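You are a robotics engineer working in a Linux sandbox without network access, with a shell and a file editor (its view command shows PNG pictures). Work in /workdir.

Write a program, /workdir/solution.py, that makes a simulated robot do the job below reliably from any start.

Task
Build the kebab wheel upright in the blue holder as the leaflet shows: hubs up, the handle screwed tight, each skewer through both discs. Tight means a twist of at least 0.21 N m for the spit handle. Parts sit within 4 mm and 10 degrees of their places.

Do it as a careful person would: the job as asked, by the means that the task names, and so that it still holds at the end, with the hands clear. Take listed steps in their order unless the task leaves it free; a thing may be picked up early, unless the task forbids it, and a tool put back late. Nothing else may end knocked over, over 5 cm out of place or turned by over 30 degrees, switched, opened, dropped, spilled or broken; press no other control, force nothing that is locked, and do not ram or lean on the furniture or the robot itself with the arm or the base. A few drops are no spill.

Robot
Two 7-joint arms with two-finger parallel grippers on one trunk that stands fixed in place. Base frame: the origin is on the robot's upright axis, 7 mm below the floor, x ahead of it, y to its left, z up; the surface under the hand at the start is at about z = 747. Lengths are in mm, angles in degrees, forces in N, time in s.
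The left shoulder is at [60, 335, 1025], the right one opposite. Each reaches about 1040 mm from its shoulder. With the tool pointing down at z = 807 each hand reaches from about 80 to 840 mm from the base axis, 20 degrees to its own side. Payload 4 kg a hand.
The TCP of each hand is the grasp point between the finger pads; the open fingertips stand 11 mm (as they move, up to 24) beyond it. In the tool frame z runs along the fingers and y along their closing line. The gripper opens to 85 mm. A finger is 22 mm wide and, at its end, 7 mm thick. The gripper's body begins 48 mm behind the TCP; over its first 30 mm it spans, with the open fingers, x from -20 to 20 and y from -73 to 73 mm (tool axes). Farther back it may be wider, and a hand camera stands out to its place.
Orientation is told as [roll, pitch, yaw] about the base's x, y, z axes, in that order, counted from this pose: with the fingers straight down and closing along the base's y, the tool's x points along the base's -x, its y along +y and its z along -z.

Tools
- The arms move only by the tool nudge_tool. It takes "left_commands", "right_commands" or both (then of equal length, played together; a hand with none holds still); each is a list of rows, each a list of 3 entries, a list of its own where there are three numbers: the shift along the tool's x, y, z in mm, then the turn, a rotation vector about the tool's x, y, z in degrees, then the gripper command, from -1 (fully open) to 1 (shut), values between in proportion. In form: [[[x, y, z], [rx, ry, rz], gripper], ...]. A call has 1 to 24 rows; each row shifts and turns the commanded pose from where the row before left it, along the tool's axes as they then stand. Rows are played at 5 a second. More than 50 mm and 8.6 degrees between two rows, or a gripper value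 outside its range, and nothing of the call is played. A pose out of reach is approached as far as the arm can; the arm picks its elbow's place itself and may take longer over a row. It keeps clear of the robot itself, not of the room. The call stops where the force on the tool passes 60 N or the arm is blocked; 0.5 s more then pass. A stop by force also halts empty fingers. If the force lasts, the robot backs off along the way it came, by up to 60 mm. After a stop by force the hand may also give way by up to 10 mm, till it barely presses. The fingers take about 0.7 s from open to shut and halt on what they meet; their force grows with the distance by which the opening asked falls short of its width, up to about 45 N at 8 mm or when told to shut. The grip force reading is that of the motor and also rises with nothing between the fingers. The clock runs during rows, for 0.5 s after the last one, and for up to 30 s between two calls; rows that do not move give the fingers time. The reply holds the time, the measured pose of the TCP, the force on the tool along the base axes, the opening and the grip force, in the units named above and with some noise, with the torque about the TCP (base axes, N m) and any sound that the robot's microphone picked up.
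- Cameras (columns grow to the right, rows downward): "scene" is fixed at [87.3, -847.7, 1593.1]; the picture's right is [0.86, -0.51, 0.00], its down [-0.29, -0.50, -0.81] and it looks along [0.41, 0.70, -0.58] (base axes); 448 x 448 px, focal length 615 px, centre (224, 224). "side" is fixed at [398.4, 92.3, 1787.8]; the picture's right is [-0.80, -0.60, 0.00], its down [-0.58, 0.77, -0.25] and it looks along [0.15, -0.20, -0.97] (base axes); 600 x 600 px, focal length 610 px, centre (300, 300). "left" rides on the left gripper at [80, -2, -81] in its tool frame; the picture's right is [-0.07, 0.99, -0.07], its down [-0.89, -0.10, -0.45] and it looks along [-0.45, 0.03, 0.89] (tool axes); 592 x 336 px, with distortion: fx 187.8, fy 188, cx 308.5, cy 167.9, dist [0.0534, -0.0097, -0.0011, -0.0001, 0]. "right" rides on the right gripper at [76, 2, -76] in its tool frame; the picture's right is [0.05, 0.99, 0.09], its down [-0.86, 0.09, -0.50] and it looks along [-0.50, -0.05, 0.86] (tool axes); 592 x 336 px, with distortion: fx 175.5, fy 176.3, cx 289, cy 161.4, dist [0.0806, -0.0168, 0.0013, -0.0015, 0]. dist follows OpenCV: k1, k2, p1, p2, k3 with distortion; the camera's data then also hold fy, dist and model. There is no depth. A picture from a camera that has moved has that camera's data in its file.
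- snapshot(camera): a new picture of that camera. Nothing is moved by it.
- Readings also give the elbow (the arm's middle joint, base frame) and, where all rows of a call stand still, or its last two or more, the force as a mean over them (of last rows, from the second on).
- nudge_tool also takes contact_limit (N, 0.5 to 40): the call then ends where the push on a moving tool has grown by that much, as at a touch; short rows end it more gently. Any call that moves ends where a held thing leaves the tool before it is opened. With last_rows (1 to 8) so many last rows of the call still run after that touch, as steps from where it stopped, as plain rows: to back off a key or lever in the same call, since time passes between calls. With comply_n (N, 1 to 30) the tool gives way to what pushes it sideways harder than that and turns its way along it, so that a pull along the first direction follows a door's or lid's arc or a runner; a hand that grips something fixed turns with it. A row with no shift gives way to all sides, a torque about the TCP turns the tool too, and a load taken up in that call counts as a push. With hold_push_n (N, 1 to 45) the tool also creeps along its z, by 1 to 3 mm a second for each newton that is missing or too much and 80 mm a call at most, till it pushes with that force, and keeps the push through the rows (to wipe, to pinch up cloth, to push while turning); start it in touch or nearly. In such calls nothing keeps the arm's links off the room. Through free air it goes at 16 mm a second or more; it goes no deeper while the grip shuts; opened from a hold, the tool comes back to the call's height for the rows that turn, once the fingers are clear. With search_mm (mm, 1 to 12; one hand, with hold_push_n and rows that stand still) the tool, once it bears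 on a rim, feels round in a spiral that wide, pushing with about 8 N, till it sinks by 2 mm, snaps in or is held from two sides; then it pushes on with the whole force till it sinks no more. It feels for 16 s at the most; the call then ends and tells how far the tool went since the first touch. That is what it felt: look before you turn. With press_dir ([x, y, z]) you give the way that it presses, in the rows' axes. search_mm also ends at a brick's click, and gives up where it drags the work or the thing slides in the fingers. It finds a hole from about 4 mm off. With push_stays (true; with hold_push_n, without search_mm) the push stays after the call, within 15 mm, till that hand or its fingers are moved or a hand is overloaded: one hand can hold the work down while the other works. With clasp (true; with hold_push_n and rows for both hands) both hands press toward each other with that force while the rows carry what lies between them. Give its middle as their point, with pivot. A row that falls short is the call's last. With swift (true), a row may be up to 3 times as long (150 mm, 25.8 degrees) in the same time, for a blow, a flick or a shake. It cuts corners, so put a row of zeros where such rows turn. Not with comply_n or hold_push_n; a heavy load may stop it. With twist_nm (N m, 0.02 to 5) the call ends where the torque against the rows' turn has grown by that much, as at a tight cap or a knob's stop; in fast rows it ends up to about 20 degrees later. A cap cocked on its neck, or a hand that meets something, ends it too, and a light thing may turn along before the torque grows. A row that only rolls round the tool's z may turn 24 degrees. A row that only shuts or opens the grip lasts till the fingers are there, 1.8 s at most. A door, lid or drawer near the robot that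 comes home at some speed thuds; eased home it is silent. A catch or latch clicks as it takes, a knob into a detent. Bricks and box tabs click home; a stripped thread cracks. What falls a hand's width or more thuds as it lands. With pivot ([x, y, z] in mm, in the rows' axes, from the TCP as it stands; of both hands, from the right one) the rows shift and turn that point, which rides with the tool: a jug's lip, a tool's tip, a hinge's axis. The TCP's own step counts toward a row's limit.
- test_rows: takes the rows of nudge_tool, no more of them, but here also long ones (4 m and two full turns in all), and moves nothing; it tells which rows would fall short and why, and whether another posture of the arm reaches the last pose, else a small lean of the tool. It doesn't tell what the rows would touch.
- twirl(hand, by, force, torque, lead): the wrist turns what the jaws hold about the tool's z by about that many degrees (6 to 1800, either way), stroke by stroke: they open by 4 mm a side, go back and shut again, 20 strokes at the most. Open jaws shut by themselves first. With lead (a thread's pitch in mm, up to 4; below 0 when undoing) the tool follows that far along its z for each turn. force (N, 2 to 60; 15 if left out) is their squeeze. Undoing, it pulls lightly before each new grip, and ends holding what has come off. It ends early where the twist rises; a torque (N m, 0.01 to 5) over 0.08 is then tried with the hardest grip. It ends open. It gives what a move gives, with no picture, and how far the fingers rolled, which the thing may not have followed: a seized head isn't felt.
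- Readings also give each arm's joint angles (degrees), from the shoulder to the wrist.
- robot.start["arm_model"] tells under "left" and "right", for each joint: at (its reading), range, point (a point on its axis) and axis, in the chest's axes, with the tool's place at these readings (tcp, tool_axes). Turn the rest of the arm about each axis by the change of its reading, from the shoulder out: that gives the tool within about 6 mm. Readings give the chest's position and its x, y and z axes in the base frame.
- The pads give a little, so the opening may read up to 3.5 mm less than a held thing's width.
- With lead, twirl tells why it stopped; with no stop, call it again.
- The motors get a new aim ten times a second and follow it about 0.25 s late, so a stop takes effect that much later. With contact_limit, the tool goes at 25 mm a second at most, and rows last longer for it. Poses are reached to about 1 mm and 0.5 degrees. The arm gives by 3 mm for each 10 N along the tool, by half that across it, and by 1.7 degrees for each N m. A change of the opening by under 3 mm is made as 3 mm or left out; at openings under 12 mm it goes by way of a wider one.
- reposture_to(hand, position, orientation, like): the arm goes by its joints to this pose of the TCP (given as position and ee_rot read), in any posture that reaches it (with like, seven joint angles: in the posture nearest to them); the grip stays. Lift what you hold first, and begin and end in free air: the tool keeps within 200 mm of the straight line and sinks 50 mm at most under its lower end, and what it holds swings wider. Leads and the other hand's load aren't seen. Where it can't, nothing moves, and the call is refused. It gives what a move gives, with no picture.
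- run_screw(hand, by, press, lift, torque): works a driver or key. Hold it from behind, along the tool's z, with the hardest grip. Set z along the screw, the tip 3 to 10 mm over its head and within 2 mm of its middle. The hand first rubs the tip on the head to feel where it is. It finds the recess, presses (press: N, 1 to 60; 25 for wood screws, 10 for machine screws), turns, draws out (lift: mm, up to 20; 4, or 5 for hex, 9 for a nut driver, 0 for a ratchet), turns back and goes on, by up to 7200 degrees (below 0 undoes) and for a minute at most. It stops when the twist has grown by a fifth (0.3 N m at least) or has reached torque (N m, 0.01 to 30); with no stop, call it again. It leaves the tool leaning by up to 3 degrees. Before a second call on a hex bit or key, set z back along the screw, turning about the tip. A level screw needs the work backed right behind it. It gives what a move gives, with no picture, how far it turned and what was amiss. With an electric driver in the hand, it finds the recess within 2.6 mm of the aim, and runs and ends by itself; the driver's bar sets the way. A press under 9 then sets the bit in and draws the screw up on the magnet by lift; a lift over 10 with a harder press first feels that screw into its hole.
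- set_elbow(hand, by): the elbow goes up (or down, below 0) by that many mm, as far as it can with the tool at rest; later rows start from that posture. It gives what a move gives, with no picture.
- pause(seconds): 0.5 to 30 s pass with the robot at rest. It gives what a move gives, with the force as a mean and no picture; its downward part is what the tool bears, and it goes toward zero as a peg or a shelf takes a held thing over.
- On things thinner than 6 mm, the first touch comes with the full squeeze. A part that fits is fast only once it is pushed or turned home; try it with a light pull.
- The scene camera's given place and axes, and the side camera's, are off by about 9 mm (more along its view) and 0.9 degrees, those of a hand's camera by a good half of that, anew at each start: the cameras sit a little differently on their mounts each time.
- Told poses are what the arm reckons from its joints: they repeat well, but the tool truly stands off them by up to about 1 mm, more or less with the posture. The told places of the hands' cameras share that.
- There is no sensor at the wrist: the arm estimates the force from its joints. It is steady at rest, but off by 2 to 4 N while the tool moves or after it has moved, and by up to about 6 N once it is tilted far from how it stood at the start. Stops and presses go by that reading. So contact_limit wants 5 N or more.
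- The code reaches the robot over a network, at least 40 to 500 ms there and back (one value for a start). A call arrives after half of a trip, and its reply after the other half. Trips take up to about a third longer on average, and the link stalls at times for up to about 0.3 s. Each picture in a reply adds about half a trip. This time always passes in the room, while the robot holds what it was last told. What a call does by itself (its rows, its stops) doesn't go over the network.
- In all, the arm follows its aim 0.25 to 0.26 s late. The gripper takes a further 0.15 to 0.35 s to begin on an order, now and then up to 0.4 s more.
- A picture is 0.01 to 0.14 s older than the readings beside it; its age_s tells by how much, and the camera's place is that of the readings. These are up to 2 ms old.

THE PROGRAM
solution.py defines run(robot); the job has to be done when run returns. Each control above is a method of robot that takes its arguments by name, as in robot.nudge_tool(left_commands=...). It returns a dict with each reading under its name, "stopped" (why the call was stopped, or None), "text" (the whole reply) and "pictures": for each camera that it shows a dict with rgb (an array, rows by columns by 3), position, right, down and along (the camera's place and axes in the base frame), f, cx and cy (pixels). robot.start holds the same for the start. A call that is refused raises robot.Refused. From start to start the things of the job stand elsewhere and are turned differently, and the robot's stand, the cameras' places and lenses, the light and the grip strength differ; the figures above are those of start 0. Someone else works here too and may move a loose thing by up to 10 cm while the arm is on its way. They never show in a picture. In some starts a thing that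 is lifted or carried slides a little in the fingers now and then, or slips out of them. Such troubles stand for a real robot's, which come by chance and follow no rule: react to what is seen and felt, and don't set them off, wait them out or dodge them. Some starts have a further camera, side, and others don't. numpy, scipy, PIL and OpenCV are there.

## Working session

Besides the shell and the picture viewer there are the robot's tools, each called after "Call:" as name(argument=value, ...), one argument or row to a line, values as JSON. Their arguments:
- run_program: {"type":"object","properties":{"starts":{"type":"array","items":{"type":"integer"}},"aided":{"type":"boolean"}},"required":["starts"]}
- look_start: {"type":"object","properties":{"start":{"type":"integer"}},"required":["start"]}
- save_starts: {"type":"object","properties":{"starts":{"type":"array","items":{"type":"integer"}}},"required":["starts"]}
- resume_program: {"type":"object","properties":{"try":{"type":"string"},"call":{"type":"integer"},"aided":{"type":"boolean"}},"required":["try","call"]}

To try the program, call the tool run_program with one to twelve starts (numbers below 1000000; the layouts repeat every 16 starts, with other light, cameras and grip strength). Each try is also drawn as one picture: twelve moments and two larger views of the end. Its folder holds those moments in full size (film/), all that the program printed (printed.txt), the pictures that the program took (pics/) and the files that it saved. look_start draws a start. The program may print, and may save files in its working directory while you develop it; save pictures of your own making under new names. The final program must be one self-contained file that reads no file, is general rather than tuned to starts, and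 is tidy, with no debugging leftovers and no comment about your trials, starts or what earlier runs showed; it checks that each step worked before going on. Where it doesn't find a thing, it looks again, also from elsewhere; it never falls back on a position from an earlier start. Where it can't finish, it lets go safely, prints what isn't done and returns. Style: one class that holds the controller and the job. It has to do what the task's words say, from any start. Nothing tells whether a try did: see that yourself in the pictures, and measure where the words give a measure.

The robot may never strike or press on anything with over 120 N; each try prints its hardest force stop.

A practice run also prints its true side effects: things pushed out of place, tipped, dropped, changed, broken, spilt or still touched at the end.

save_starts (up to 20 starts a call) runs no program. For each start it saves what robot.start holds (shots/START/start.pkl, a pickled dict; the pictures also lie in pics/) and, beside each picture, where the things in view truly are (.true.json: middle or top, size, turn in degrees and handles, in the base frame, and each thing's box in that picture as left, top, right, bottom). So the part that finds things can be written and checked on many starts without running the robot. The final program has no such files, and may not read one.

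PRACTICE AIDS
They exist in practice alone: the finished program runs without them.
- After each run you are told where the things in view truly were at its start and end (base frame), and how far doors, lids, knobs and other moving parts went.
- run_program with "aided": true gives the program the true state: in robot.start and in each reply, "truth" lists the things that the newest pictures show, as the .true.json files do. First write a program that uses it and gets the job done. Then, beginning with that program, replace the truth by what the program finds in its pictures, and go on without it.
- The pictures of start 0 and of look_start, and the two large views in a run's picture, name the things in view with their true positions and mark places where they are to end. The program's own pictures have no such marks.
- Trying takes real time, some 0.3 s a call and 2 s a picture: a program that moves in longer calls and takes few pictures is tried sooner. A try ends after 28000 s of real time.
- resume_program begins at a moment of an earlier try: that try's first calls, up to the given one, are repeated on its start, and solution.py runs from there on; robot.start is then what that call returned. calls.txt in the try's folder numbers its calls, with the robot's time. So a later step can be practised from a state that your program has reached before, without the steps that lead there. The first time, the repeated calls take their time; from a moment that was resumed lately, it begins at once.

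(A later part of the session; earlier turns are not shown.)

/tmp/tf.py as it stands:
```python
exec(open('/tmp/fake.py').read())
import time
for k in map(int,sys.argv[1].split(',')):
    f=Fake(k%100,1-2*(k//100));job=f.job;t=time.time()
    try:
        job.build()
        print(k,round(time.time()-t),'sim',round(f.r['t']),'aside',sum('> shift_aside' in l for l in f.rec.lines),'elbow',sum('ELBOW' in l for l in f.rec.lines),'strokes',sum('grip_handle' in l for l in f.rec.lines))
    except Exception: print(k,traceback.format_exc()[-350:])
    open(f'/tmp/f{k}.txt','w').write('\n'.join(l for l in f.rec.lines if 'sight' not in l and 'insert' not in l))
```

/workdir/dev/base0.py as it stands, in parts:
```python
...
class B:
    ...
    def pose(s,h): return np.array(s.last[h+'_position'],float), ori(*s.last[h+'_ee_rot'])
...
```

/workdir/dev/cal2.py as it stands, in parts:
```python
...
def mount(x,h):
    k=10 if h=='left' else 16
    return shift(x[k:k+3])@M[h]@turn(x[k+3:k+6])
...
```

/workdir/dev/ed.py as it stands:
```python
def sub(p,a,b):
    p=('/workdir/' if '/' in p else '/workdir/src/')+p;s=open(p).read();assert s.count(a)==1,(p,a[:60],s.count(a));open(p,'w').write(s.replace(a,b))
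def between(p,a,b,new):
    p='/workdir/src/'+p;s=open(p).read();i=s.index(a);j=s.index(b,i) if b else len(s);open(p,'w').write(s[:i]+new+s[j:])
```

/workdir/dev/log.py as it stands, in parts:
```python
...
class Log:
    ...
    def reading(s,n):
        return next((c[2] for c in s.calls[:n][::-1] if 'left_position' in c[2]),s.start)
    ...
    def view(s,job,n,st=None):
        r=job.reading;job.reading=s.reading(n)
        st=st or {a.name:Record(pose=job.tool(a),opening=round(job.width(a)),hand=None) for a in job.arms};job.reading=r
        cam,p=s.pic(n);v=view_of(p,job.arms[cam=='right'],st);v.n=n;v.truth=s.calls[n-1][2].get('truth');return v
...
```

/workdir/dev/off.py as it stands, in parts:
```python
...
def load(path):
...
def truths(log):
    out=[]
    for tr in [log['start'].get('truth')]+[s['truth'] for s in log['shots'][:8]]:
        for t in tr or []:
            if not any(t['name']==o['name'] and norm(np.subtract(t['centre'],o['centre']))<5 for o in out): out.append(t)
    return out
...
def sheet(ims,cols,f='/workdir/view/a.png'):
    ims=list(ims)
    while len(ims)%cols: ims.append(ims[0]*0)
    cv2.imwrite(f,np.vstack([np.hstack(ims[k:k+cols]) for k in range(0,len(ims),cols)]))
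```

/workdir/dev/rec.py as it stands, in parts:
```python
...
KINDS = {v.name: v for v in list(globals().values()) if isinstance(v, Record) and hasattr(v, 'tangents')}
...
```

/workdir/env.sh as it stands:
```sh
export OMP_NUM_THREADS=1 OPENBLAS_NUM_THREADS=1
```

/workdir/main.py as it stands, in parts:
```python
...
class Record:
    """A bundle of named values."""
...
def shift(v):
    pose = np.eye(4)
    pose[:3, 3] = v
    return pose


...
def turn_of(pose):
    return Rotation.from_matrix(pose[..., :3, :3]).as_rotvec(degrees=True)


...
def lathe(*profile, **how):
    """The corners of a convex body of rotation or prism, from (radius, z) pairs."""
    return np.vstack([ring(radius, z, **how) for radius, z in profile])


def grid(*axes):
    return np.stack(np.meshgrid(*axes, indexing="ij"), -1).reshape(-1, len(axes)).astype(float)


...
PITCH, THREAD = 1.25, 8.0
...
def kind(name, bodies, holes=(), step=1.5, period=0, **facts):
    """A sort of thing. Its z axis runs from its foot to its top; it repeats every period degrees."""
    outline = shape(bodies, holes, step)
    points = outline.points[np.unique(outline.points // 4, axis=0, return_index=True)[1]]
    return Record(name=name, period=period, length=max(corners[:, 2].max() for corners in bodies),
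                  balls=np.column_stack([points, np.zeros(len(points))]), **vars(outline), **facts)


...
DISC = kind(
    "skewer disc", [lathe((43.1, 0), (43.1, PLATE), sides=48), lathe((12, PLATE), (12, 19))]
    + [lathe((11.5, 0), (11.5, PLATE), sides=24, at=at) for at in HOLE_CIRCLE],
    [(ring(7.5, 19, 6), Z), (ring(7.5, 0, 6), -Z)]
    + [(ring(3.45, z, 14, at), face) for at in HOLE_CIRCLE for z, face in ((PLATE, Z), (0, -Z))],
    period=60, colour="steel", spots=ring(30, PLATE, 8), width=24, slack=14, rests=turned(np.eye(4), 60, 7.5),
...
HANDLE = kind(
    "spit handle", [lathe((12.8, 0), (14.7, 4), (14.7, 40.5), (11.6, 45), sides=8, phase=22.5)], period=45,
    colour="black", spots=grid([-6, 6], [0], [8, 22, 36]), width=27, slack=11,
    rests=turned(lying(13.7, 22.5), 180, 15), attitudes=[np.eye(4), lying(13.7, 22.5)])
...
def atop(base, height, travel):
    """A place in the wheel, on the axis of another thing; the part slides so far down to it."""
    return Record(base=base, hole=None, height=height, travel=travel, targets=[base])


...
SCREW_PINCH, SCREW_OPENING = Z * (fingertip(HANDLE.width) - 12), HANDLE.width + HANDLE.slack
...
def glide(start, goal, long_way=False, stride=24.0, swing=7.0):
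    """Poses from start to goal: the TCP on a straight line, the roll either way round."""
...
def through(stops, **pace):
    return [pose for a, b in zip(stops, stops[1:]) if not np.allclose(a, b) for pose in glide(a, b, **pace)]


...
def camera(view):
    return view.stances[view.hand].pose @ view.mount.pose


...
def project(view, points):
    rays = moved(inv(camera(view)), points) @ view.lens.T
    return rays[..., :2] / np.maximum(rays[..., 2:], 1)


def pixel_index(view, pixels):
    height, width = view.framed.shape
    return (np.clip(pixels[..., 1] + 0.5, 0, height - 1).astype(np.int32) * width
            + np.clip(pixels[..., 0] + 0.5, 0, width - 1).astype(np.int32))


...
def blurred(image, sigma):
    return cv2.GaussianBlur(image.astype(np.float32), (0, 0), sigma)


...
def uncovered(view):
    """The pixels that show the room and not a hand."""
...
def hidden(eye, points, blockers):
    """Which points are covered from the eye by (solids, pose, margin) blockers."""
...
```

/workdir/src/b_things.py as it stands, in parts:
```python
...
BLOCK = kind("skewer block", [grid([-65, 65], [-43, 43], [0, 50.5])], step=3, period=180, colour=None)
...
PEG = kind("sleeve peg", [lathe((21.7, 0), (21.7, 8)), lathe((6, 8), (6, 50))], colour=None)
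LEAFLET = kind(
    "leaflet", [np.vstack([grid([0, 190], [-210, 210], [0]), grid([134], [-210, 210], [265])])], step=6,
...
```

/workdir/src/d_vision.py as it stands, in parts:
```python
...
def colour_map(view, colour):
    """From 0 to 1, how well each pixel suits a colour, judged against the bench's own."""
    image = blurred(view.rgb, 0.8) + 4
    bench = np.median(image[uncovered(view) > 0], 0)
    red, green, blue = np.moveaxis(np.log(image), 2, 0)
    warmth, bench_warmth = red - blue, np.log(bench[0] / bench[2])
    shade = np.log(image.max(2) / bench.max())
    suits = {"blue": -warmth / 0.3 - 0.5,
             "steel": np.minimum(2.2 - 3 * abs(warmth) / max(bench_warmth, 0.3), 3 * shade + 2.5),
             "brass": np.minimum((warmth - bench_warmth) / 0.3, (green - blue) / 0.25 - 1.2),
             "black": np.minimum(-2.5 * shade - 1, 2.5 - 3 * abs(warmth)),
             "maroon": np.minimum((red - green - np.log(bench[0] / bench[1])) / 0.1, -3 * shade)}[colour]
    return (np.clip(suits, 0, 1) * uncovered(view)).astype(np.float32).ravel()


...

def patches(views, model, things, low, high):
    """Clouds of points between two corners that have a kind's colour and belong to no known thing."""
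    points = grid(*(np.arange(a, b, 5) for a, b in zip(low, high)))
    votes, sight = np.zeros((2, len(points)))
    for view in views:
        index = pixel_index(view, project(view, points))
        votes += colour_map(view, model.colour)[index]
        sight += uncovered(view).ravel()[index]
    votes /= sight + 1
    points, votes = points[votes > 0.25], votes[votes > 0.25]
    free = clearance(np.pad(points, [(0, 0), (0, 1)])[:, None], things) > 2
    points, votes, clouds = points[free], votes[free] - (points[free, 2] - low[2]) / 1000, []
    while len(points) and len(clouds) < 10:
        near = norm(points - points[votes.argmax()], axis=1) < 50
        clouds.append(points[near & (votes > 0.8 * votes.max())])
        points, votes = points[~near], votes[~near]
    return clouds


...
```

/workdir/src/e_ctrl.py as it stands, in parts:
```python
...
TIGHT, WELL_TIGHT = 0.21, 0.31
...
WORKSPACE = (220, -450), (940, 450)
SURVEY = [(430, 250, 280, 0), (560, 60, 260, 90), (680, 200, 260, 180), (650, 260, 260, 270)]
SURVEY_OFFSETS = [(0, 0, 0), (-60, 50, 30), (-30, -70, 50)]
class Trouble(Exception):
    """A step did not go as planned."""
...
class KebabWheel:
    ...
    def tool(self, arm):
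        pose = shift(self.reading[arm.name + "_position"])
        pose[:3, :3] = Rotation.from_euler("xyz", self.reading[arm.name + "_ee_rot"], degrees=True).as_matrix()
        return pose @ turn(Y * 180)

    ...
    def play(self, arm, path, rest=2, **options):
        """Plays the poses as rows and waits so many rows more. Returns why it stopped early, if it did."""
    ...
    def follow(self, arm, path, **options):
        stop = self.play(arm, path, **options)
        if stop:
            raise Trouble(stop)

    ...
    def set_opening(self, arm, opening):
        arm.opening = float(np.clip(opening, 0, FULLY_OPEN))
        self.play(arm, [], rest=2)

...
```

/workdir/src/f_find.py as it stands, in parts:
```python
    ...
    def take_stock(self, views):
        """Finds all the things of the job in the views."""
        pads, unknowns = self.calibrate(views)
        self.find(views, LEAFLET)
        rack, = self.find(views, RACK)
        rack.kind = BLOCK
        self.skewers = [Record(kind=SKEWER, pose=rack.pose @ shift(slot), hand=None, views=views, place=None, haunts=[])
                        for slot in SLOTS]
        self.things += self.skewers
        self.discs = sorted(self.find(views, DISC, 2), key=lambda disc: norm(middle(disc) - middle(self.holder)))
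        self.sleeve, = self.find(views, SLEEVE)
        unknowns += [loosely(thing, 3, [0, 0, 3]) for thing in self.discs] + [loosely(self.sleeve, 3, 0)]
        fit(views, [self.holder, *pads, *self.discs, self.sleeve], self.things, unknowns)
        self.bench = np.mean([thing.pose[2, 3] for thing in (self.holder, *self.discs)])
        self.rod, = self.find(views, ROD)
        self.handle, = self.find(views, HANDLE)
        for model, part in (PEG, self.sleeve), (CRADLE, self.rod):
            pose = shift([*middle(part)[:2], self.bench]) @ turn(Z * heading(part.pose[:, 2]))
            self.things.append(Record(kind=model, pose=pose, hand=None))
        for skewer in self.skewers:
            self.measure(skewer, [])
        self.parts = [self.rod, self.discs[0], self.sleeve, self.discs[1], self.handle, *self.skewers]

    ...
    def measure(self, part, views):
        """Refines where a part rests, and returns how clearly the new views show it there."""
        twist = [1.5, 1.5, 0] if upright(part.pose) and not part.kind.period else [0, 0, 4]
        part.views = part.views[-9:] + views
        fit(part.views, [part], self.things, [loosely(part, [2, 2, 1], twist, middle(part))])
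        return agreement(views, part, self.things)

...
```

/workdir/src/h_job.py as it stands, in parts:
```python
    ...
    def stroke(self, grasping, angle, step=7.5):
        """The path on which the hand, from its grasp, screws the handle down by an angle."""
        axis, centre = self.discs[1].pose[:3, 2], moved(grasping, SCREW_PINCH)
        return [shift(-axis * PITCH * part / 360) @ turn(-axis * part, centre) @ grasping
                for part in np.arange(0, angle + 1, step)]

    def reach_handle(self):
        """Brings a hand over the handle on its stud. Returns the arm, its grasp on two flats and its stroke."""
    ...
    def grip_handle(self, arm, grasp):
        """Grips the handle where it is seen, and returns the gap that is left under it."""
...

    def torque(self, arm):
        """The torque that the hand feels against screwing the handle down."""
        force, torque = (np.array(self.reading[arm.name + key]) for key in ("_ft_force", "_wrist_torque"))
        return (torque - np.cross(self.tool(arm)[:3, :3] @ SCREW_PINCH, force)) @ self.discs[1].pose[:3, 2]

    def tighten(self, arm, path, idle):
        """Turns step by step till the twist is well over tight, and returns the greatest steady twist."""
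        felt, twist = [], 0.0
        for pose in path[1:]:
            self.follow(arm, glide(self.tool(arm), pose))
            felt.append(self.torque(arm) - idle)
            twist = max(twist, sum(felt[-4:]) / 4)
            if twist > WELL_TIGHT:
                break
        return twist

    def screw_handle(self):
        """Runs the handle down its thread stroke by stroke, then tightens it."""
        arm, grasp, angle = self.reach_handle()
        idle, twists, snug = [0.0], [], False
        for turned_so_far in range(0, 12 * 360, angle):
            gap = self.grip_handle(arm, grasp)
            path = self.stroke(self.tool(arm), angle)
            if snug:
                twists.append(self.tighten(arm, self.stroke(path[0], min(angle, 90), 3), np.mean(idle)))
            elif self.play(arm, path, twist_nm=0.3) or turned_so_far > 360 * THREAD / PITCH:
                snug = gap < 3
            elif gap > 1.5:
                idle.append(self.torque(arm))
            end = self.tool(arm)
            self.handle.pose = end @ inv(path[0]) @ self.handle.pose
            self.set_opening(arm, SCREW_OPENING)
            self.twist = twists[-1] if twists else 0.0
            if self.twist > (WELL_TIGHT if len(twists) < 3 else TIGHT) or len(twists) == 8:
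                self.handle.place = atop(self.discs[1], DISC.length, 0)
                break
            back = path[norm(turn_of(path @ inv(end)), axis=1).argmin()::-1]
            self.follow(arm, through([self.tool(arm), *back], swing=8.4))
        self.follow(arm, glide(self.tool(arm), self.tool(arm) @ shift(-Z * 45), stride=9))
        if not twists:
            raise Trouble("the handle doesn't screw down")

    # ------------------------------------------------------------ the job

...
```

```bash
cd /workdir && python3 - <<'E'
import json,glob,numpy as np
for s in range(20):
    T={}
    for f in glob.glob(f'/workdir/shots/{s}/pics/*.true.json'):
        d=json.load(open(f)); d=d if isinstance(d,list) else d.get('things',d)
        for t in d:
            c=t.get('centre') or t.get('top') or t.get('middle')
            T[(t['name'],tuple(np.round(c)))]=t
    rack=np.mean([k[1] for k in T if k[0]=='kebab skewer'],0)
    print(s,' '.join(f"{k[0].split()[-1]}({k[1][0]:.0f},{k[1][1]:.0f})" for k in sorted(T) if k[0] not in('kebab skewer','leaflet')),'rack',rack[:2].round())
print({k[0]:t['size'] for k,t in T.items()})
E
```

```text
0 valve(471,-430) valve(483,-364) valve(615,-348) disc(414,43) disc(618,257) sleeve(714,87) handle(766,14) rod(707,-84) rack [ 552. -171.]
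1 valve(505,-399) valve(510,-259) valve(531,-322) disc(424,251) disc(571,256) sleeve(680,171) handle(465,126) rod(676,0) rack [522. -90.]
2 valve(626,-394) disc(554,80) disc(687,265) sleeve(830,36) handle(586,-105) rod(814,-134) rack [ 656. -213.]
3 valve(462,-356) valve(490,-477) valve(599,-450) valve(641,-359) cell(711,-352) disc(337,136) disc(698,233) sleeve(711,93) handle(647,-280) rod(706,-78) rack [ 552. -167.]
4 valve(466,-442) valve(580,-400) disc(382,42) disc(604,189) sleeve(704,36) handle(557,69) rod(695,-135) rack [ 540. -220.]
5 valve(514,-330) valve(535,-461) valve(644,-309) valve(646,-423) cell(756,-334) disc(494,138) disc(783,244) sleeve(777,111) handle(670,-23) rod(764,-60) rack [ 606. -141.]
6 valve(457,-472) valve(543,-541) valve(582,-459) valve(589,-589) cell(678,-475) disc(436,-131) disc(503,129) sleeve(709,-32) handle(602,-161) rod(692,-202) rack [ 532. -280.]
7 valve(562,-375) valve(605,-430) valve(656,-295) disc(501,184) disc(711,283) sleeve(732,132) handle(641,144) rod(739,-39) rack [ 592. -138.]
8 valve(480,-283) valve(482,-411) valve(565,-326) valve(568,-417) cell(700,-297) disc(393,64) disc(471,268) sleeve(703,148) handle(623,46) rod(697,-23) rack [ 542. -111.]
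9 valve(478,-421) valve(510,-487) valve(591,-499) valve(643,-455) cell(705,-448) disc(446,104) disc(786,216) sleeve(749,-5) handle(668,-177) rod(727,-175) rack [ 565. -248.]
10 valve(615,-390) valve(620,-341) valve(686,-262) valve(723,-395) disc(514,96) disc(647,296) sleeve(776,172) handle(741,-185) rod(784,1) rack [ 637. -100.]
11 valve(552,-363) disc(521,178) disc(599,362) sleeve(744,146) handle(488,-21) rod(754,-24) rack [ 608. -126.]
12 valve(585,-372) disc(553,276) disc(700,224) sleeve(795,54) handle(681,-118) rod(785,-117) rack [ 629. -201.]
13 valve(551,-384) disc(504,160) disc(736,361) sleeve(761,100) handle(508,44) rod(770,-70) rack [ 623. -172.]
14 valve(530,-326) valve(562,-393) valve(606,-433) valve(623,-335) cell(723,-347) disc(595,251) disc(752,207) sleeve(770,95) handle(526,117) rod(747,-74) rack [ 585. -146.]
15 valve(481,-488) valve(568,-368) valve(594,-521) valve(604,-433) module(693,-451) disc(455,19) disc(812,294) sleeve(770,31) handle(724,144) rod(747,-138) rack [ 585. -211.]
16 valve(471,-430) valve(483,-364) valve(562,-468) valve(615,-348) cell(710,-358) disc(414,43) disc(618,257) sleeve(714,87) handle(766,15) rod(707,-84) rack [ 552. -171.]
17 valve(505,-399) valve(510,-259) valve(531,-322) valve(575,-387) cell(682,-274) disc(424,251) disc(571,256) sleeve(680,171) handle(465,126) rod(676,0) rack [522. -90.]
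18 valve(621,-516) valve(626,-394) valve(749,-392) disc(554,80) disc(687,265) sleeve(830,36) handle(586,-105) rod(814,-134) rack [ 656. -213.]
19 valve(462,-356) valve(490,-477) valve(599,-450) valve(641,-359) cell(711,-352) disc(337,136) disc(698,233) sleeve(711,93) handle(647,-280) rod(706,-78) rack [ 552. -167.]
{'spit rod': [26.0, 26.0, 212.0], 'skewer disc': [113.0, 106.0, 19.0], 'spacer sleeve': [22.0, 22.0, 100.0], 'kebab skewer': [13.0, 13.0, 170.0], 'spit handle': [28.0, 28.0, 45.0], 'gas valve': [22.0, 51.0, 64.0], 'igniter cell': [14.0, 14.0, 50.0]}
```

```bash
cd /workdir && . ./env.sh && cat dev/off.py && python3 - <<'E'
exec(open('/workdir/dev/log.py').read())
L=Log('016_start10');print(L.shots[:12], sorted(L.states)[:16])
job=L.job(23)
ims=[cv2.resize(L.view(job,n).rgb[...,::-1],None,fx=1.25,fy=1.25) for n in L.shots[:8]]
cv2.imwrite('view/a.png',np.vstack([np.hstack(ims[i:i+2]) for i in range(0,8,2)]))
E
```

```text
"""offline access to logged runs"""
import pickle, sys, time, glob
sys.path.insert(0,'/workdir')
from main import *
import main
np.set_printoptions(suppress=True,precision=2,linewidth=200)
def load(path):
    log=pickle.load(open(f'/workdir/runs/{path}/log.pkl','rb'))
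    job=KebabWheel(Record(start=log['start'])); views=[]; last=None
    for s in log['shots']:
        if s['cam'] not in ('left','right'): continue
        job.reading=s['reading']
        if last is None or last['t']!=s['reading']['t']:
            st={a.name:Record(pose=job.tool(a),opening=round(job.width(a)),hand=None) for a in job.arms}
        last=s['reading']
        v=view_of(s['pic'],job.arms[s['cam']=='right'],st); v.n=s['n']; v.truth=s['truth']; views.append(v)
    return log,job,views
def truths(log):
    out=[]
    for tr in [log['start'].get('truth')]+[s['truth'] for s in log['shots'][:8]]:
        for t in tr or []:
            if not any(t['name']==o['name'] and norm(np.subtract(t['centre'],o['centre']))<5 for o in out): out.append(t)
    return out
def centre(t): return moved(t.pose,Z*t.kind.length/2)
def draw(v,items,things=(),sc=3,size=(150,130),gam=0.8,at=None,dots=True):
    pts=np.vstack([contour(v,t.kind,placed(v,t),400,blockers_of(v,t,things))[1] for t in items]+[np.zeros((0,2))])
    c=(pts.min(0)+pts.max(0))/2 if len(pts) else np.array([296,168])
    if at is not None: c=project(v,at)
    if size is None: size=(592,336);c=np.array(size)/2
    o=c-np.array(size)/2
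    im=cv2.warpAffine(v.rgb[...,::-1],np.array([[sc,0,-o[0]*sc],[0,sc,-o[1]*sc]]),(int(size[0]*sc),int(size[1]*sc)),flags=cv2.INTER_CUBIC)
    im=(255*(im/255.)**gam).astype(np.uint8)
    for p in (pts-o)*sc if dots else []: cv2.circle(im,(round(p[0]),round(p[1])),0,(0,255,0),-1)
    cv2.putText(im,f'{getattr(v,"n","")}{v.hand[0]}',(3,12),0,0.4,(0,255,255))
    return im
def sheet(ims,cols,f='/workdir/view/a.png'):
    ims=list(ims)
    while len(ims)%cols: ims.append(ims[0]*0)
    cv2.imwrite(f,np.vstack([np.hstack(ims[k:k+cols]) for k in range(0,len(ims),cols)]))
[5, 7, 9, 11, 15, 17, 19, 21, 26, 30, 34, 43] [3, 4, 6, 8, 10, 14, 16, 18, 20, 23, 25, 29, 31, 33, 39, 42]
```

View /workdir/view/a.png

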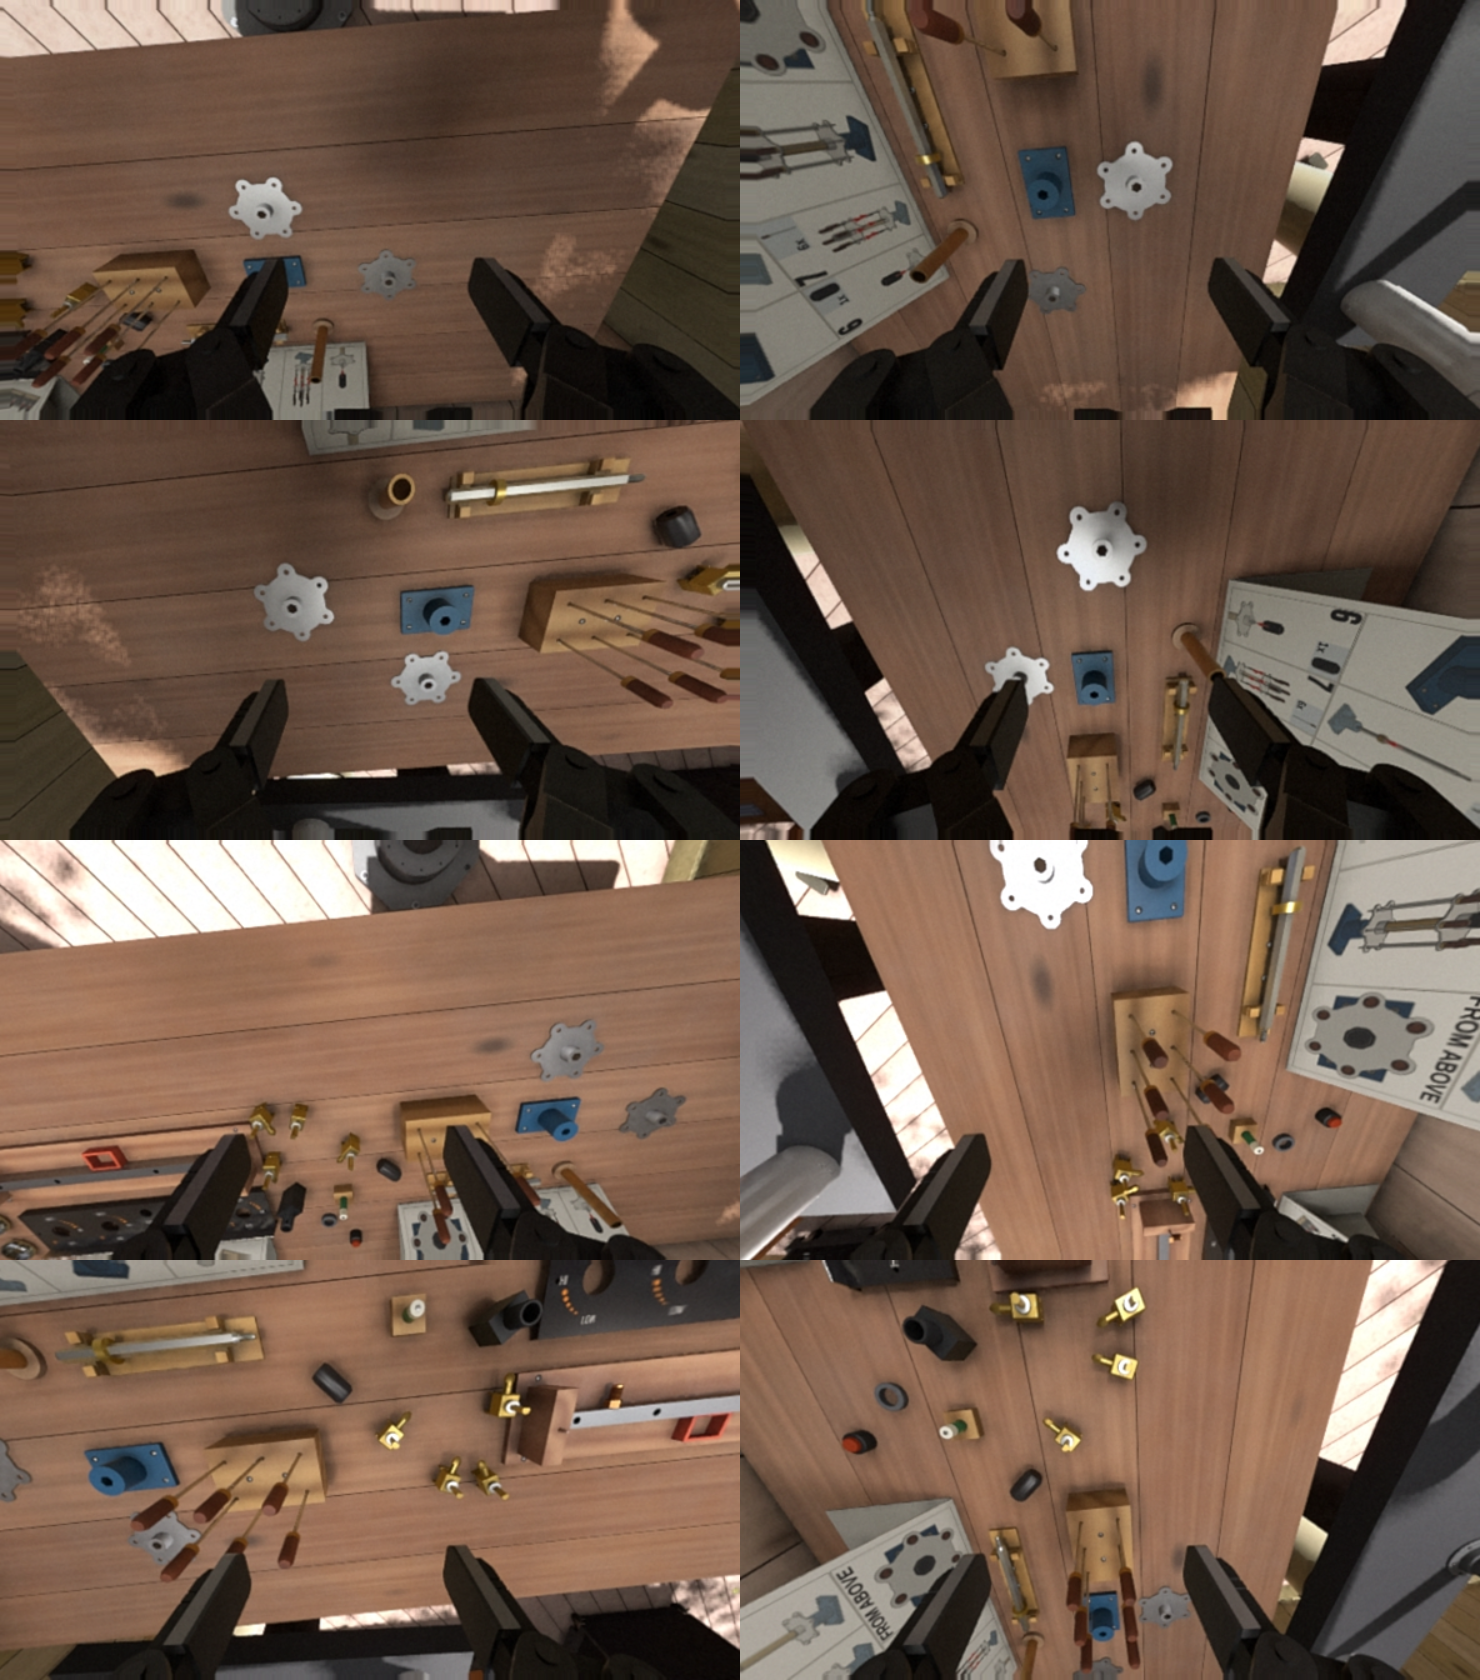

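```bash
cd /workdir && . ./env.sh && sed -n 1,200p dev/t3.py | head -30; python3 - <<'E'
import pickle
W=pickle.load(open('/workdir/dev/worlds.pkl','rb'));print(type(W),len(W),type(W[0]))
E
sed -n 1,80p dev/fake.py; cat dev/tf.py dev/par.sh
```

```text
exec(open('/workdir/dev/off.py').read())
C=pickle.load(open('dev/cal5.pkl','rb'))
for k in map(int,sys.argv[1].split(',')):
    log,job,views=load(f'005_start{k}');t=time.time();T=truths(log)
    job.calibrate(views)
    print(k,'bench err',round(job.bench-C[k]['bench'],1),job.holder.pose[:2,3]-C[k]['holder'][:2,3],[a.mount.pose[:3,3]-m[:3,3] for a,m in zip(job.arms,C[k]['mounts'])],round(time.time()-t,1))
    for name in sys.argv[2:]:
        model=globals()[name];n={'DISC':2,'SKEWER':6}.get(name,1);t=time.time()
        F=job.search(views,model,model.rests,*WORKSPACE,n)
        tr=[x for x in T if x['name']==model.name] or [dict(centre=np.mean([x['centre'] for x in T if x['name']=='kebab skewer'],0))];line=''
        for f in F[:n+2]:
            c=middle(f) if model is not LEAFLET else moved(f.pose,[96,0,132])
            e=min((c-x['centre'] for x in tr),key=norm)
            line+=f' | {f.clearness:.2f} {f.tint:.2f} '+(f'{e.round(1)}' if norm(e)<12 and n<6 else f'{norm(e):.0f}')
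        print('  ',name,round(time.time()-t),line)
<class 'dict'> 12 <class 'list'>
"""kinematic stand-in for the robot with perfect sight, to check planning code offline"""
import pickle, sys
sys.path.insert(0,'/workdir')
import solution
from solution import *
solution.fit=lambda *a,**k:None
solution.snap=lambda *a,**k:[]
solution.tint=lambda *a,**k:0.7
solution.agreement=lambda *a,**k:0.6
solution.bore_shade=lambda v,h,t:float(h.pose[:3,2]@h.true_z>0)
class Fake:
    class Refused(Exception): pass
    def __init__(s,k,flip=1):
        s.start=pickle.load(open(f'/workdir/shots/{k}/start.pkl','rb'));s.r=dict(s.start);s.rec,s.job=instrument(s);s.rows=0;j=s.job
        W=pickle.load(open('/workdir/dev/worlds.pkl','rb'))[k];K={m.name:m for m in (HOLDER,ROD,DISC,SLEEVE,HANDLE,SKEWER,BLOCK,CRADLE,PEG,LEAFLET)}
        j.things=[Record(kind=K[n],pose=p,hand=None,views=[],place=None,haunts=[]) for n,p in W];of=lambda m:[t for t in j.things if t.kind is m]
        j.holder,=of(HOLDER);j.rod,=of(ROD);j.sleeve,=of(SLEEVE);j.handle,=of(HANDLE);j.discs=sorted(of(DISC),key=lambda d:norm(middle(d)-middle(j.holder)));j.skewers=of(SKEWER);j.bench=j.holder.pose[2,3];j.parts=[j.rod,j.discs[0],j.sleeve,j.discs[1],j.handle,*j.skewers];j.handle.true_z=j.handle.pose[:3,2]*flip
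    def snapshot(s,camera):
        arm=s.job.arms[camera=='right'];c=s.job.tool(arm)@arm.told_mount
        return dict(pictures={camera:dict(s.start['pictures'][camera],position=c[:3,3],right=c[:3,0],along=c[:3,2])},stopped=None,text='')
    def put(s,arm,pose,q):
        s.r=dict(s.r);s.r[arm.name+'_position']=pose[:3,3].tolist();s.r[arm.name+'_ee_rot']=Rotation.from_matrix((pose@turn(-Y*180))[:3,:3]).as_euler('xyz',degrees=True).tolist();s.r[arm.name+'_joint angles']=list(q)
    def reposture_to(s,hand,like,**k):
        arm=s.job.arms[hand=='right'];s.job.reading=s.r;pose=s.job.tool(arm);s.rec.say('ELBOW',s.job.joints(arm))
        s.put(arm,pose,postures(arm.links,np.array(like,float),[pose]*1,-50)[-1]);return s.r
    def nudge_tool(s,**kw):
        s.r=dict(s.r,stopped=None,text='')
        if 'twist_nm' in kw and s.job.handle.pose[2,3]<s.job.bench+206.5: s.r['stopped']='twist';s.r['left_wrist_torque']=s.r['right_wrist_torque']=[0,0,.4];return s.r
        for arm in s.job.arms:
            rows=kw.get(arm.name+'_commands')
            if not rows: continue
            assert 1<=len(rows)<=24;s.job.reading=s.r;pose=s.job.tool(arm);q=s.job.joints(arm);s.r['t']+=0.8+0.2*len(rows)
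            for d,r,g in rows:
                assert norm(d)<=50 and (norm(r)<=8.6 or norm(r[:2])+norm(d)==0 and norm(r)<=24) and -1<=g<=1,(d,r,g)
                p=pose@shift(d)@turn(r)
                if 'contact_limit' in kw and arm.load:
                    L=p@arm.load.pose;j=s.job;n=arm.load.kind.name
                    z=j.bench+{'spit rod':10,'skewer disc':68 if j.sleeve.pose[2,3]<j.bench+20 else 187,'spacer sleeve':87,'spit handle':214,'kebab skewer':54.5}[n]
                    if norm(L[:2,3]-j.holder.pose[:2,3])>55: z=j.bench+L[2,3]-moved(L,arm.load.kind.points)[:,2].min()
                    if L[2,3]<z: p=shift(Z*(z-L[2,3]))@p;s.r['stopped']='touch'
                qq=postures(arm.links,q,[p],0);s.rows+=1
                if not qq: s.r['text']='out of reach';break
                pose,q=p,qq[0]
                if s.r['stopped']: break
            s.put(arm,pose,q);w=round((1-g)/2*85,1)
            if g>0.9: w=arm.load.width if arm.load else 45 if s.r[arm.name+'_gripper_width']==56 else min([t for t in s.job.things if hasattr(t.kind,'width') and not t.hand and (not t.place or t is s.job.handle)],key=lambda t:norm(moved(t.pose,t.kind.points)-moved(pose,Z*18),axis=1).min()).kind.width
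            s.r[arm.name+'_gripper_width']=w
        return s.r
exec(open('/workdir/dev/fake.py').read())
import time
for k in map(int,sys.argv[1].split(',')):
    f=Fake(k%100,1-2*(k//100));job=f.job;t=time.time()
    try:
        job.build()
        print(k,round(time.time()-t),'sim',round(f.r['t']),'aside',sum('> shift_aside' in l for l in f.rec.lines),'elbow',sum('ELBOW' in l for l in f.rec.lines),'strokes',sum('grip_handle' in l for l in f.rec.lines))
    except Exception: print(k,traceback.format_exc()[-350:])
    open(f'/tmp/f{k}.txt','w').write('\n'.join(l for l in f.rec.lines if 'sight' not in l and 'insert' not in l))
#!/bin/bash
# par.sh script "list1" "list2" [args]
. /workdir/env.sh; s=$1; a=$2; b=$3; shift 3
python3 $s $a "$@" > /tmp/a.txt 2>&1 & python3 $s $b "$@" > /tmp/b.txt 2>&1; wait; cat /tmp/a.txt /tmp/b.txt
```

```bash
cd /workdir && . ./env.sh && cat > dev/surv.py <<'E'
exec(open('/workdir/dev/log.py').read())
def surveyed(k):
    """job and survey views of layout k, with its things"""
    if isinstance(k,str):
        L=Log(k);job=L.job(min(n for n in L.states if n>L.shots[7]));views=[L.view(job,n) for n in L.shots[:8]];T=[t for v in views for t in v.truth or []]
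        return job,views,T
    log,job,views=load(f'005_start{k}');C=pickle.load(open('/workdir/dev/cal5.pkl','rb'))[k]
    for a,m in zip(job.arms,C['mounts']): a.mount.pose=m
    job.bench=C['bench'];job.things=[Record(kind=KINDS[n],pose=p,hand=None) for n,p in pickle.load(open('/workdir/dev/worlds.pkl','rb'))[k]]
    return job,views[:8],truths(log)
E
cat > dev/t8.py <<'E'
exec(open('/workdir/dev/surv.py').read())
def busy(view):
    image=blurred(np.log(view.rgb+20.0),1.0)
    d=image-np.log(cv2.medianBlur(view.rgb,61)+20.0)
    d=norm(d+3*(d-d.mean(2,keepdims=True)),axis=2)
    return np.clip((d-0.4)/0.3,0,1).astype(np.float32)
ims=[]
for k in range(12):
    job,views,T=surveyed(k)
    xs,ys=np.arange(300,960,4),np.arange(-620,500,4)
    pts=grid(xs,ys,[job.bench+20]);votes,sight=np.zeros((2,len(pts)));t=time.time()
    for v in views:
        i=pixel_index(v,project(v,pts));s=uncovered(v).ravel()[i].copy()
        s[s>0]=~hidden(camera(v)[:3,3],pts[s>0],[(t.kind.solids,t.pose,4) for t in job.things])
        votes+=busy(v).ravel()[i]*s;sight+=s
    m=(votes/(sight+0.5)).reshape(len(xs),-1);print(time.time()-t)
    im=np.dstack([m*255]*3).astype(np.uint8);im[m>0.62]=0,0,255
    for t in T:
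        if t['name'] not in KINDS: cv2.circle(im,(int((t['centre'][1]+620)/4),int((t['centre'][0]-300)/4)),9,(0,255,0))
    ims.append(cv2.resize(im[::-1,::-1],None,fx=1.7,fy=1.7))
sheet(ims,3)
E
python3 dev/t8.py | tail -1
```

```text
1.1362993717193604
```

View /workdir/view/a.png

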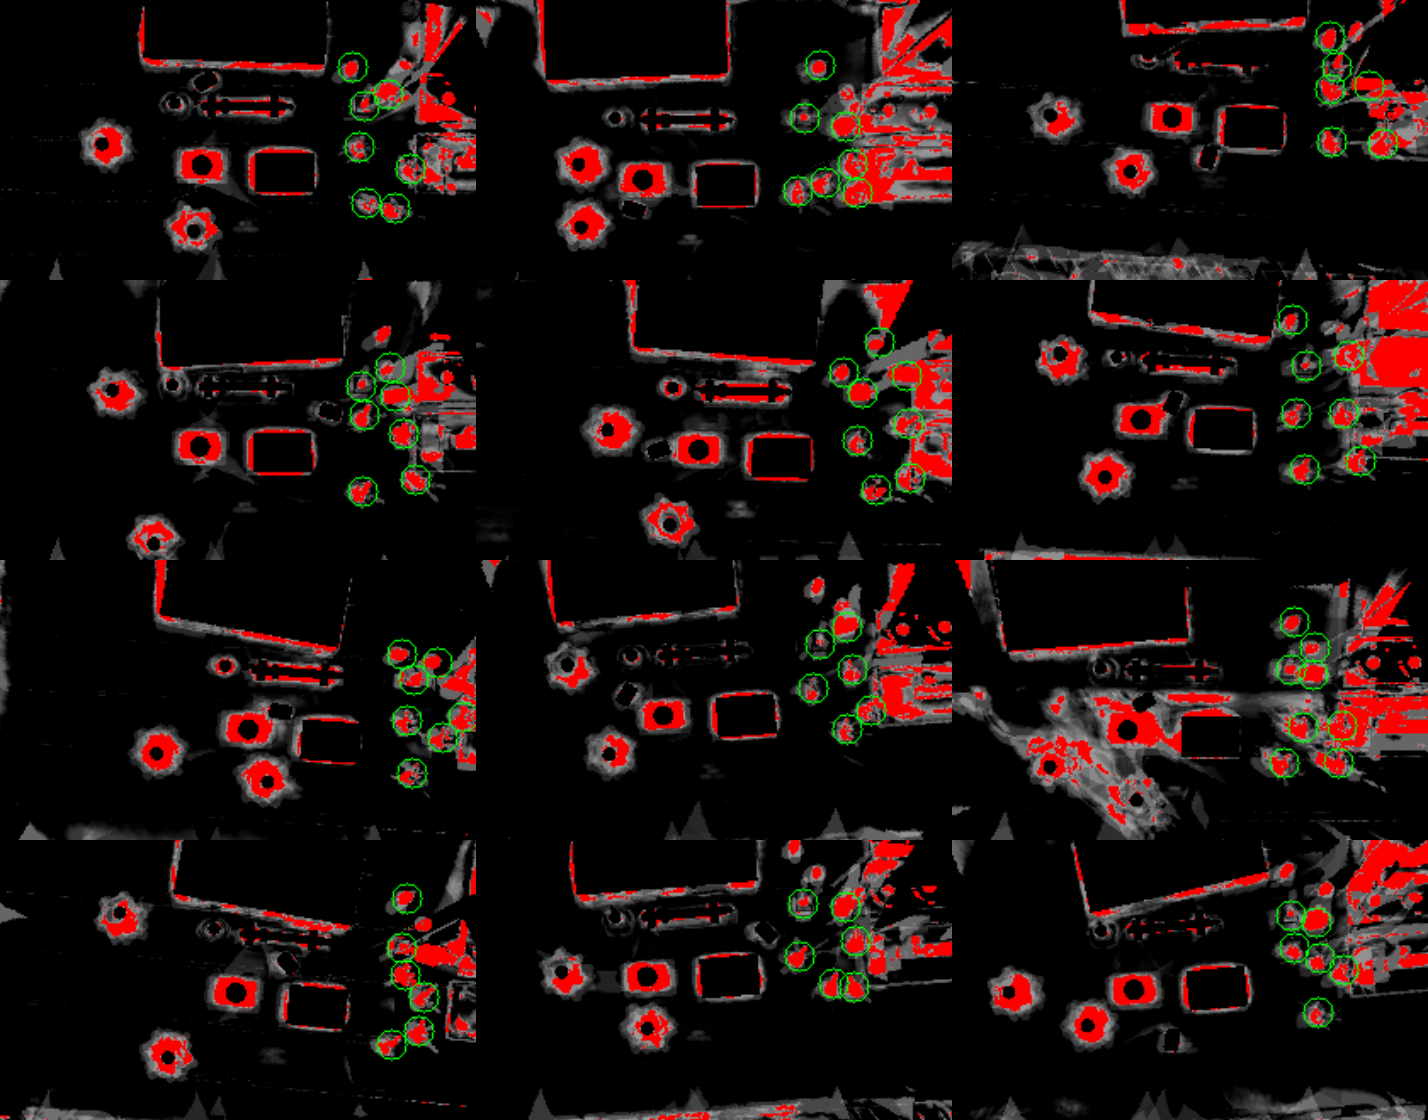

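```bash
cd /workdir && . ./env.sh && cp -r src src_ctx4 && python3 - <<'E'
exec(open('/workdir/dev/ed.py').read())
sub('src/d_vision.py','''    suits = {"blue": -warmth / 0.3 - 0.5,
''','''    contrast = np.log(image + 16) - np.log(cv2.medianBlur(view.rgb, 61) + 20.0)
    suits = {"odd": norm(4 * contrast - 3 * contrast.mean(2, keepdims=True), axis=2) / 0.3 - 1.3,
             "blue": -warmth / 0.3 - 0.5,
''')
sub('src/d_vision.py','''def patches(views, model, things, low, high):''','''def patches(views, model, things, low, high, least=0.25, spare=2, count=10):''')
sub('src/d_vision.py','''points[votes > 0.25], votes[votes > 0.25]''','''points[votes > least], votes[votes > least]''')
sub('src/d_vision.py','''[:, None], things) > 2
''','''[:, None], things) > spare
''')
sub('src/d_vision.py','''len(clouds) < 10''','''len(clouds) < count''')
sub('src/b_things.py','''LEAFLET = kind(''','''CLUTTER = kind("other thing", [lathe((33, 0), (33, 50), (20, 75), sides=12)], step=6, colour="odd")
LEAFLET = kind(''')
E
./build.sh; cat > dev/t8.py <<'E'
exec(open('/workdir/dev/surv.py').read())
for k in sys.argv[1].split(','):
    job,views,T=surveyed(int(k) if k.isdigit() else k);t0=time.time()
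    rack=next(t for t in job.things if t.kind is BLOCK).pose[:3,3]
    P=[c.mean(0) for c in patches(views,CLUTTER,job.things,rack+[-130,-300,20],rack+[330,-70,31],0.5,20,20)]
    T={tuple(t['centre'][:2]):t['name'] for t in T if t['name'] not in KINDS and t['centre'][1]>rack[1]-260}
    print(k,round(time.time()-t0,1),len(P),[(n.split()[-1],round(min(norm(p[:2]-c) for p in P))) for c,n in T.items()],'extra',[(p-rack)[:2].round().tolist() for p in P if min(norm(p[:2]-c) for c in T)>35 and p[1]>rack[1]-240])
E
dev/par.sh dev/t8.py 0,1,2,3,4,5,6,7,8,9 10,11,016_start0,016_start1,016_start2,016_start4,016_start8,016_start10
```

```text
0 0.3 12 [('valve', 21), ('valve', 12), ('valve', 14), ('cell', 19), ('button', 6), ('module', 7)] extra [[238.0, -73.0]]
1 0.3 8 [('valve', 14), ('valve', 16), ('cell', 2), ('button', 7)] extra []
2 0.3 14 [('valve', 8), ('valve', 6), ('cell', 5), ('button', 14)] extra [[238.0, -90.0], [126.0, -239.0], [211.0, -236.0]]
3 0.4 9 [('valve', 6), ('valve', 7), ('cell', 3), ('nut', 13)] extra [[278.0, -235.0]]
4 0.4 11 [('valve', 7), ('valve', 9), ('cell', 3), ('button', 4), ('nut', 15)] extra []
5 0.4 13 [('valve', 8), ('valve', 9), ('cell', 1), ('button', 7)] extra [[206.0, -79.0]]
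6 0.3 12 [('valve', 14), ('valve', 14), ('cell', 0), ('button', 9), ('nut', 24)] extra []
7 0.3 10 [('valve', 13), ('valve', 14), ('valve', 10), ('cell', 16), ('module', 3)] extra [[255.0, -225.0], [303.0, -166.0]]
8 0.3 14 [('valve', 11), ('valve', 13), ('cell', 23), ('module', 6), ('button', 4), ('nut', 11)] extra [[52.0, -192.0], [84.0, -225.0], [-48.0, -124.0], [85.0, -165.0]]
9 0.4 12 [('valve', 10), ('valve', 8), ('valve', 7), ('valve', 2), ('cell', 7), ('button', 9)] extra [[55.0, -155.0]]
10 0.3 9 [('valve', 6), ('valve', 12), ('cell', 1)] extra [[242.0, -202.0], [303.0, -150.0]]
11 0.3 11 [('valve', 13), ('valve', 24), ('valve', 16), ('cell', 1), ('module', 2)] extra [[278.0, -164.0], [254.0, -96.0]]
016_start0 0.3 12 [('valve', 13), ('valve', 15), ('valve', 13), ('cell', 21), ('button', 6), ('module', 6)] extra [[238.0, -75.0]]
016_start1 0.4 9 [('valve', 12), ('valve', 7), ('cell', 2), ('button', 7)] extra []
016_start2 0.4 14 [('valve', 7), ('valve', 5), ('cell', 2), ('button', 10)] extra [[242.0, -94.0], [218.0, -238.0]]
016_start4 0.4 11 [('valve', 10), ('valve', 11), ('cell', 3), ('button', 5), ('nut', 17)] extra []
016_start8 0.3 13 [('valve', 11), ('valve', 13), ('module', 9), ('cell', 27), ('button', 4), ('nut', 11)] extra [[50.0, -191.0], [85.0, -225.0], [-45.0, -122.0]]
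016_start10 0.3 10 [('valve', 8), ('valve', 13), ('cell', 2)] extra [[238.0, -202.0], [304.0, -150.0], [302.0, -75.0]]
```

```bash
cd /workdir && . ./env.sh && cat dev/ed.py && python3 - <<'E'
exec(open('/workdir/dev/ed.py').read())
s=open('src/h_job.py').read()
a=s.index('    def torque(self, arm):');b=s.index('    # ------------------------------------------------------------ the job')
s=s[:a]+'''    def torque(self, arm):
        """The torque that the hand feels against screwing the handle down."""
        return self.discs[1].pose[:3, 2] @ self.reading[arm.name + "_wrist_torque"]

    def tighten(self, arm, enough):
        """Turns on by one flat in small steps, or till the torque is enough. Returns the greatest steady torque."""
        felt, steady = [], 0.0
        for pose in self.stroke(self.tool(arm), HANDLE.period, 3)[1:]:
            self.follow(arm, glide(self.tool(arm), pose))
            felt.append(self.torque(arm))
            steady = max(steady, sum(felt[-4:]) / 4)
            if steady > enough:
                break
        return steady

    def screw_handle(self):
        """Runs the handle down its thread stroke by stroke, then tightens it.

        The twist counts only as far as it is felt both while turning and as the fingers let go of it.
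        """
        arm, grasp, angle = self.reach_handle()
        idle, wanted, snug = [], WELL_TIGHT, False
        for turned_so_far in range(0, 14 * 360, angle):
            gap, twist = self.grip_handle(arm, grasp), 0.0
            path = self.stroke(self.tool(arm), angle)
            if snug:
                twist = self.tighten(arm, np.mean(idle) + wanted) - np.mean(idle)
                snug = twist > 0.75 * TIGHT
            elif self.play(arm, path, twist_nm=WELL_TIGHT) or turned_so_far > 360 * THREAD / PITCH:
                snug = gap < 2
            end, loaded = self.tool(arm), self.torque(arm)
            self.handle.pose = end @ inv(path[0]) @ self.handle.pose
            self.set_opening(arm, SCREW_OPENING)
            idle.append(self.torque(arm))
            self.twist = min(twist, loaded - idle[-1]) * (twist > wanted)
            if self.twist > TIGHT:
                break
            if twist and snug:
                wanted -= (wanted - TIGHT) / 4
            back = path[norm(turn_of(path @ inv(end)), axis=1).argmin()::-1]
            self.follow(arm, through([self.tool(arm), *back], swing=8.4))
        self.follow(arm, glide(self.tool(arm), self.tool(arm) @ shift(-Z * 45), stride=9))
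        if gap > 2:
            raise Trouble("the handle doesn't screw down")
        self.handle.place = atop(self.discs[1], DISC.length, 0)

'''+s[b:]
open('src/h_job.py','w').write(s)
sub('src/f_find.py','''        for skewer in self.skewers:
            self.measure(skewer, [])
''','''        for cloud in patches(views, CLUTTER, self.things, *(rack.pose[:3, 3] + BEYOND_RACK), 0.5, 35, 20):
            self.things.append(Record(kind=CLUTTER, pose=shift([*cloud.mean(0)[:2], self.bench]), hand=None))
        for skewer in self.skewers:
            self.measure(skewer, [])
''')
sub('src/e_ctrl.py','''SURVEY = [''','''BEYOND_RACK = (-130, -300, 20), (330, -70, 31)
SURVEY = [''')
E
./build.sh; grep -n "TROUBLE" runs/016_start{0,1,4}/diag.txt | cut -c1-150
```

```text
def sub(p,a,b):
    p=('/workdir/' if '/' in p else '/workdir/src/')+p;s=open(p).read();assert s.count(a)==1,(p,a[:60],s.count(a));open(p,'w').write(s.replace(a,b))
def between(p,a,b,new):
    p='/workdir/src/'+p;s=open(p).read();i=s.index(a);j=s.index(b,i) if b else len(s);open(p,'w').write(s[:i]+new+s[j:])
runs/016_start0/diag.txt:21:  40   129   TROUBLE in take the spit handle slipped out of the fingers
runs/016_start0/diag.txt:22:  40   129   TROUBLE in shift_aside the spit handle slipped out of the fingers
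runs/016_start0/diag.txt:23:  40   129  TROUBLE in fit_rod the spit handle slipped out of the fingers
runs/016_start0/diag.txt:362: 579  1470  TROUBLE in inspect the kebab skewer is not seen in its place
runs/016_start0/diag.txt:377: 618  1615  TROUBLE in inspect the kebab skewer is not seen in its place
runs/016_start1/diag.txt:13:  32   115  TROUBLE in find_bore the spit handle is no longer where it was
runs/016_start1/diag.txt:28:  65   233  TROUBLE in find_bore the spit handle is no longer where it was
runs/016_start1/diag.txt:54: 111   390    TROUBLE in watch the right hand has no free way
runs/016_start1/diag.txt:55: 111   390    TROUBLE in put the right hand has no free way
runs/016_start1/diag.txt:56: 111   390   TROUBLE in shift_aside the right hand has no free way
runs/016_start1/diag.txt:57: 111   390  TROUBLE in fit_rod the right hand has no free way
runs/016_start1/diag.txt:59: 112   392  TROUBLE in watch the right hand has no free way
runs/016_start1/diag.txt:60: 112   392  TROUBLE in put the right hand has no free way
runs/016_start1/diag.txt:62: 114   401  TROUBLE in watch the right hand has no free way
runs/016_start1/diag.txt:63: 114   401  TROUBLE in put the right hand has no free way
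runs/016_start1/diag.txt:75: 132   436  TROUBLE in put the spit handle is not seen in its place
runs/016_start1/diag.txt:92: 170   578  TROUBLE in find_bore the spit handle is no longer where it was
runs/016_start1/diag.txt:418: 671  1862  TROUBLE in inspect the kebab skewer is not seen in its place
runs/016_start4/diag.txt:38:  73   212   TROUBLE in put the skewer disc slipped out of the fingers
runs/016_start4/diag.txt:39:  73   212  TROUBLE in install the skewer disc slipped out of the fingers
runs/016_start4/diag.txt:174: 240   504    TROUBLE in insert the skewer disc doesn't go into its place
runs/016_start4/diag.txt:175: 240   504   TROUBLE in put the skewer disc doesn't go into its place
runs/016_start4/diag.txt:176: 240   504  TROUBLE in install the skewer disc doesn't go into its place
runs/016_start4/diag.txt:179: 242   511  TROUBLE in put the skewer disc slipped out of the fingers
```

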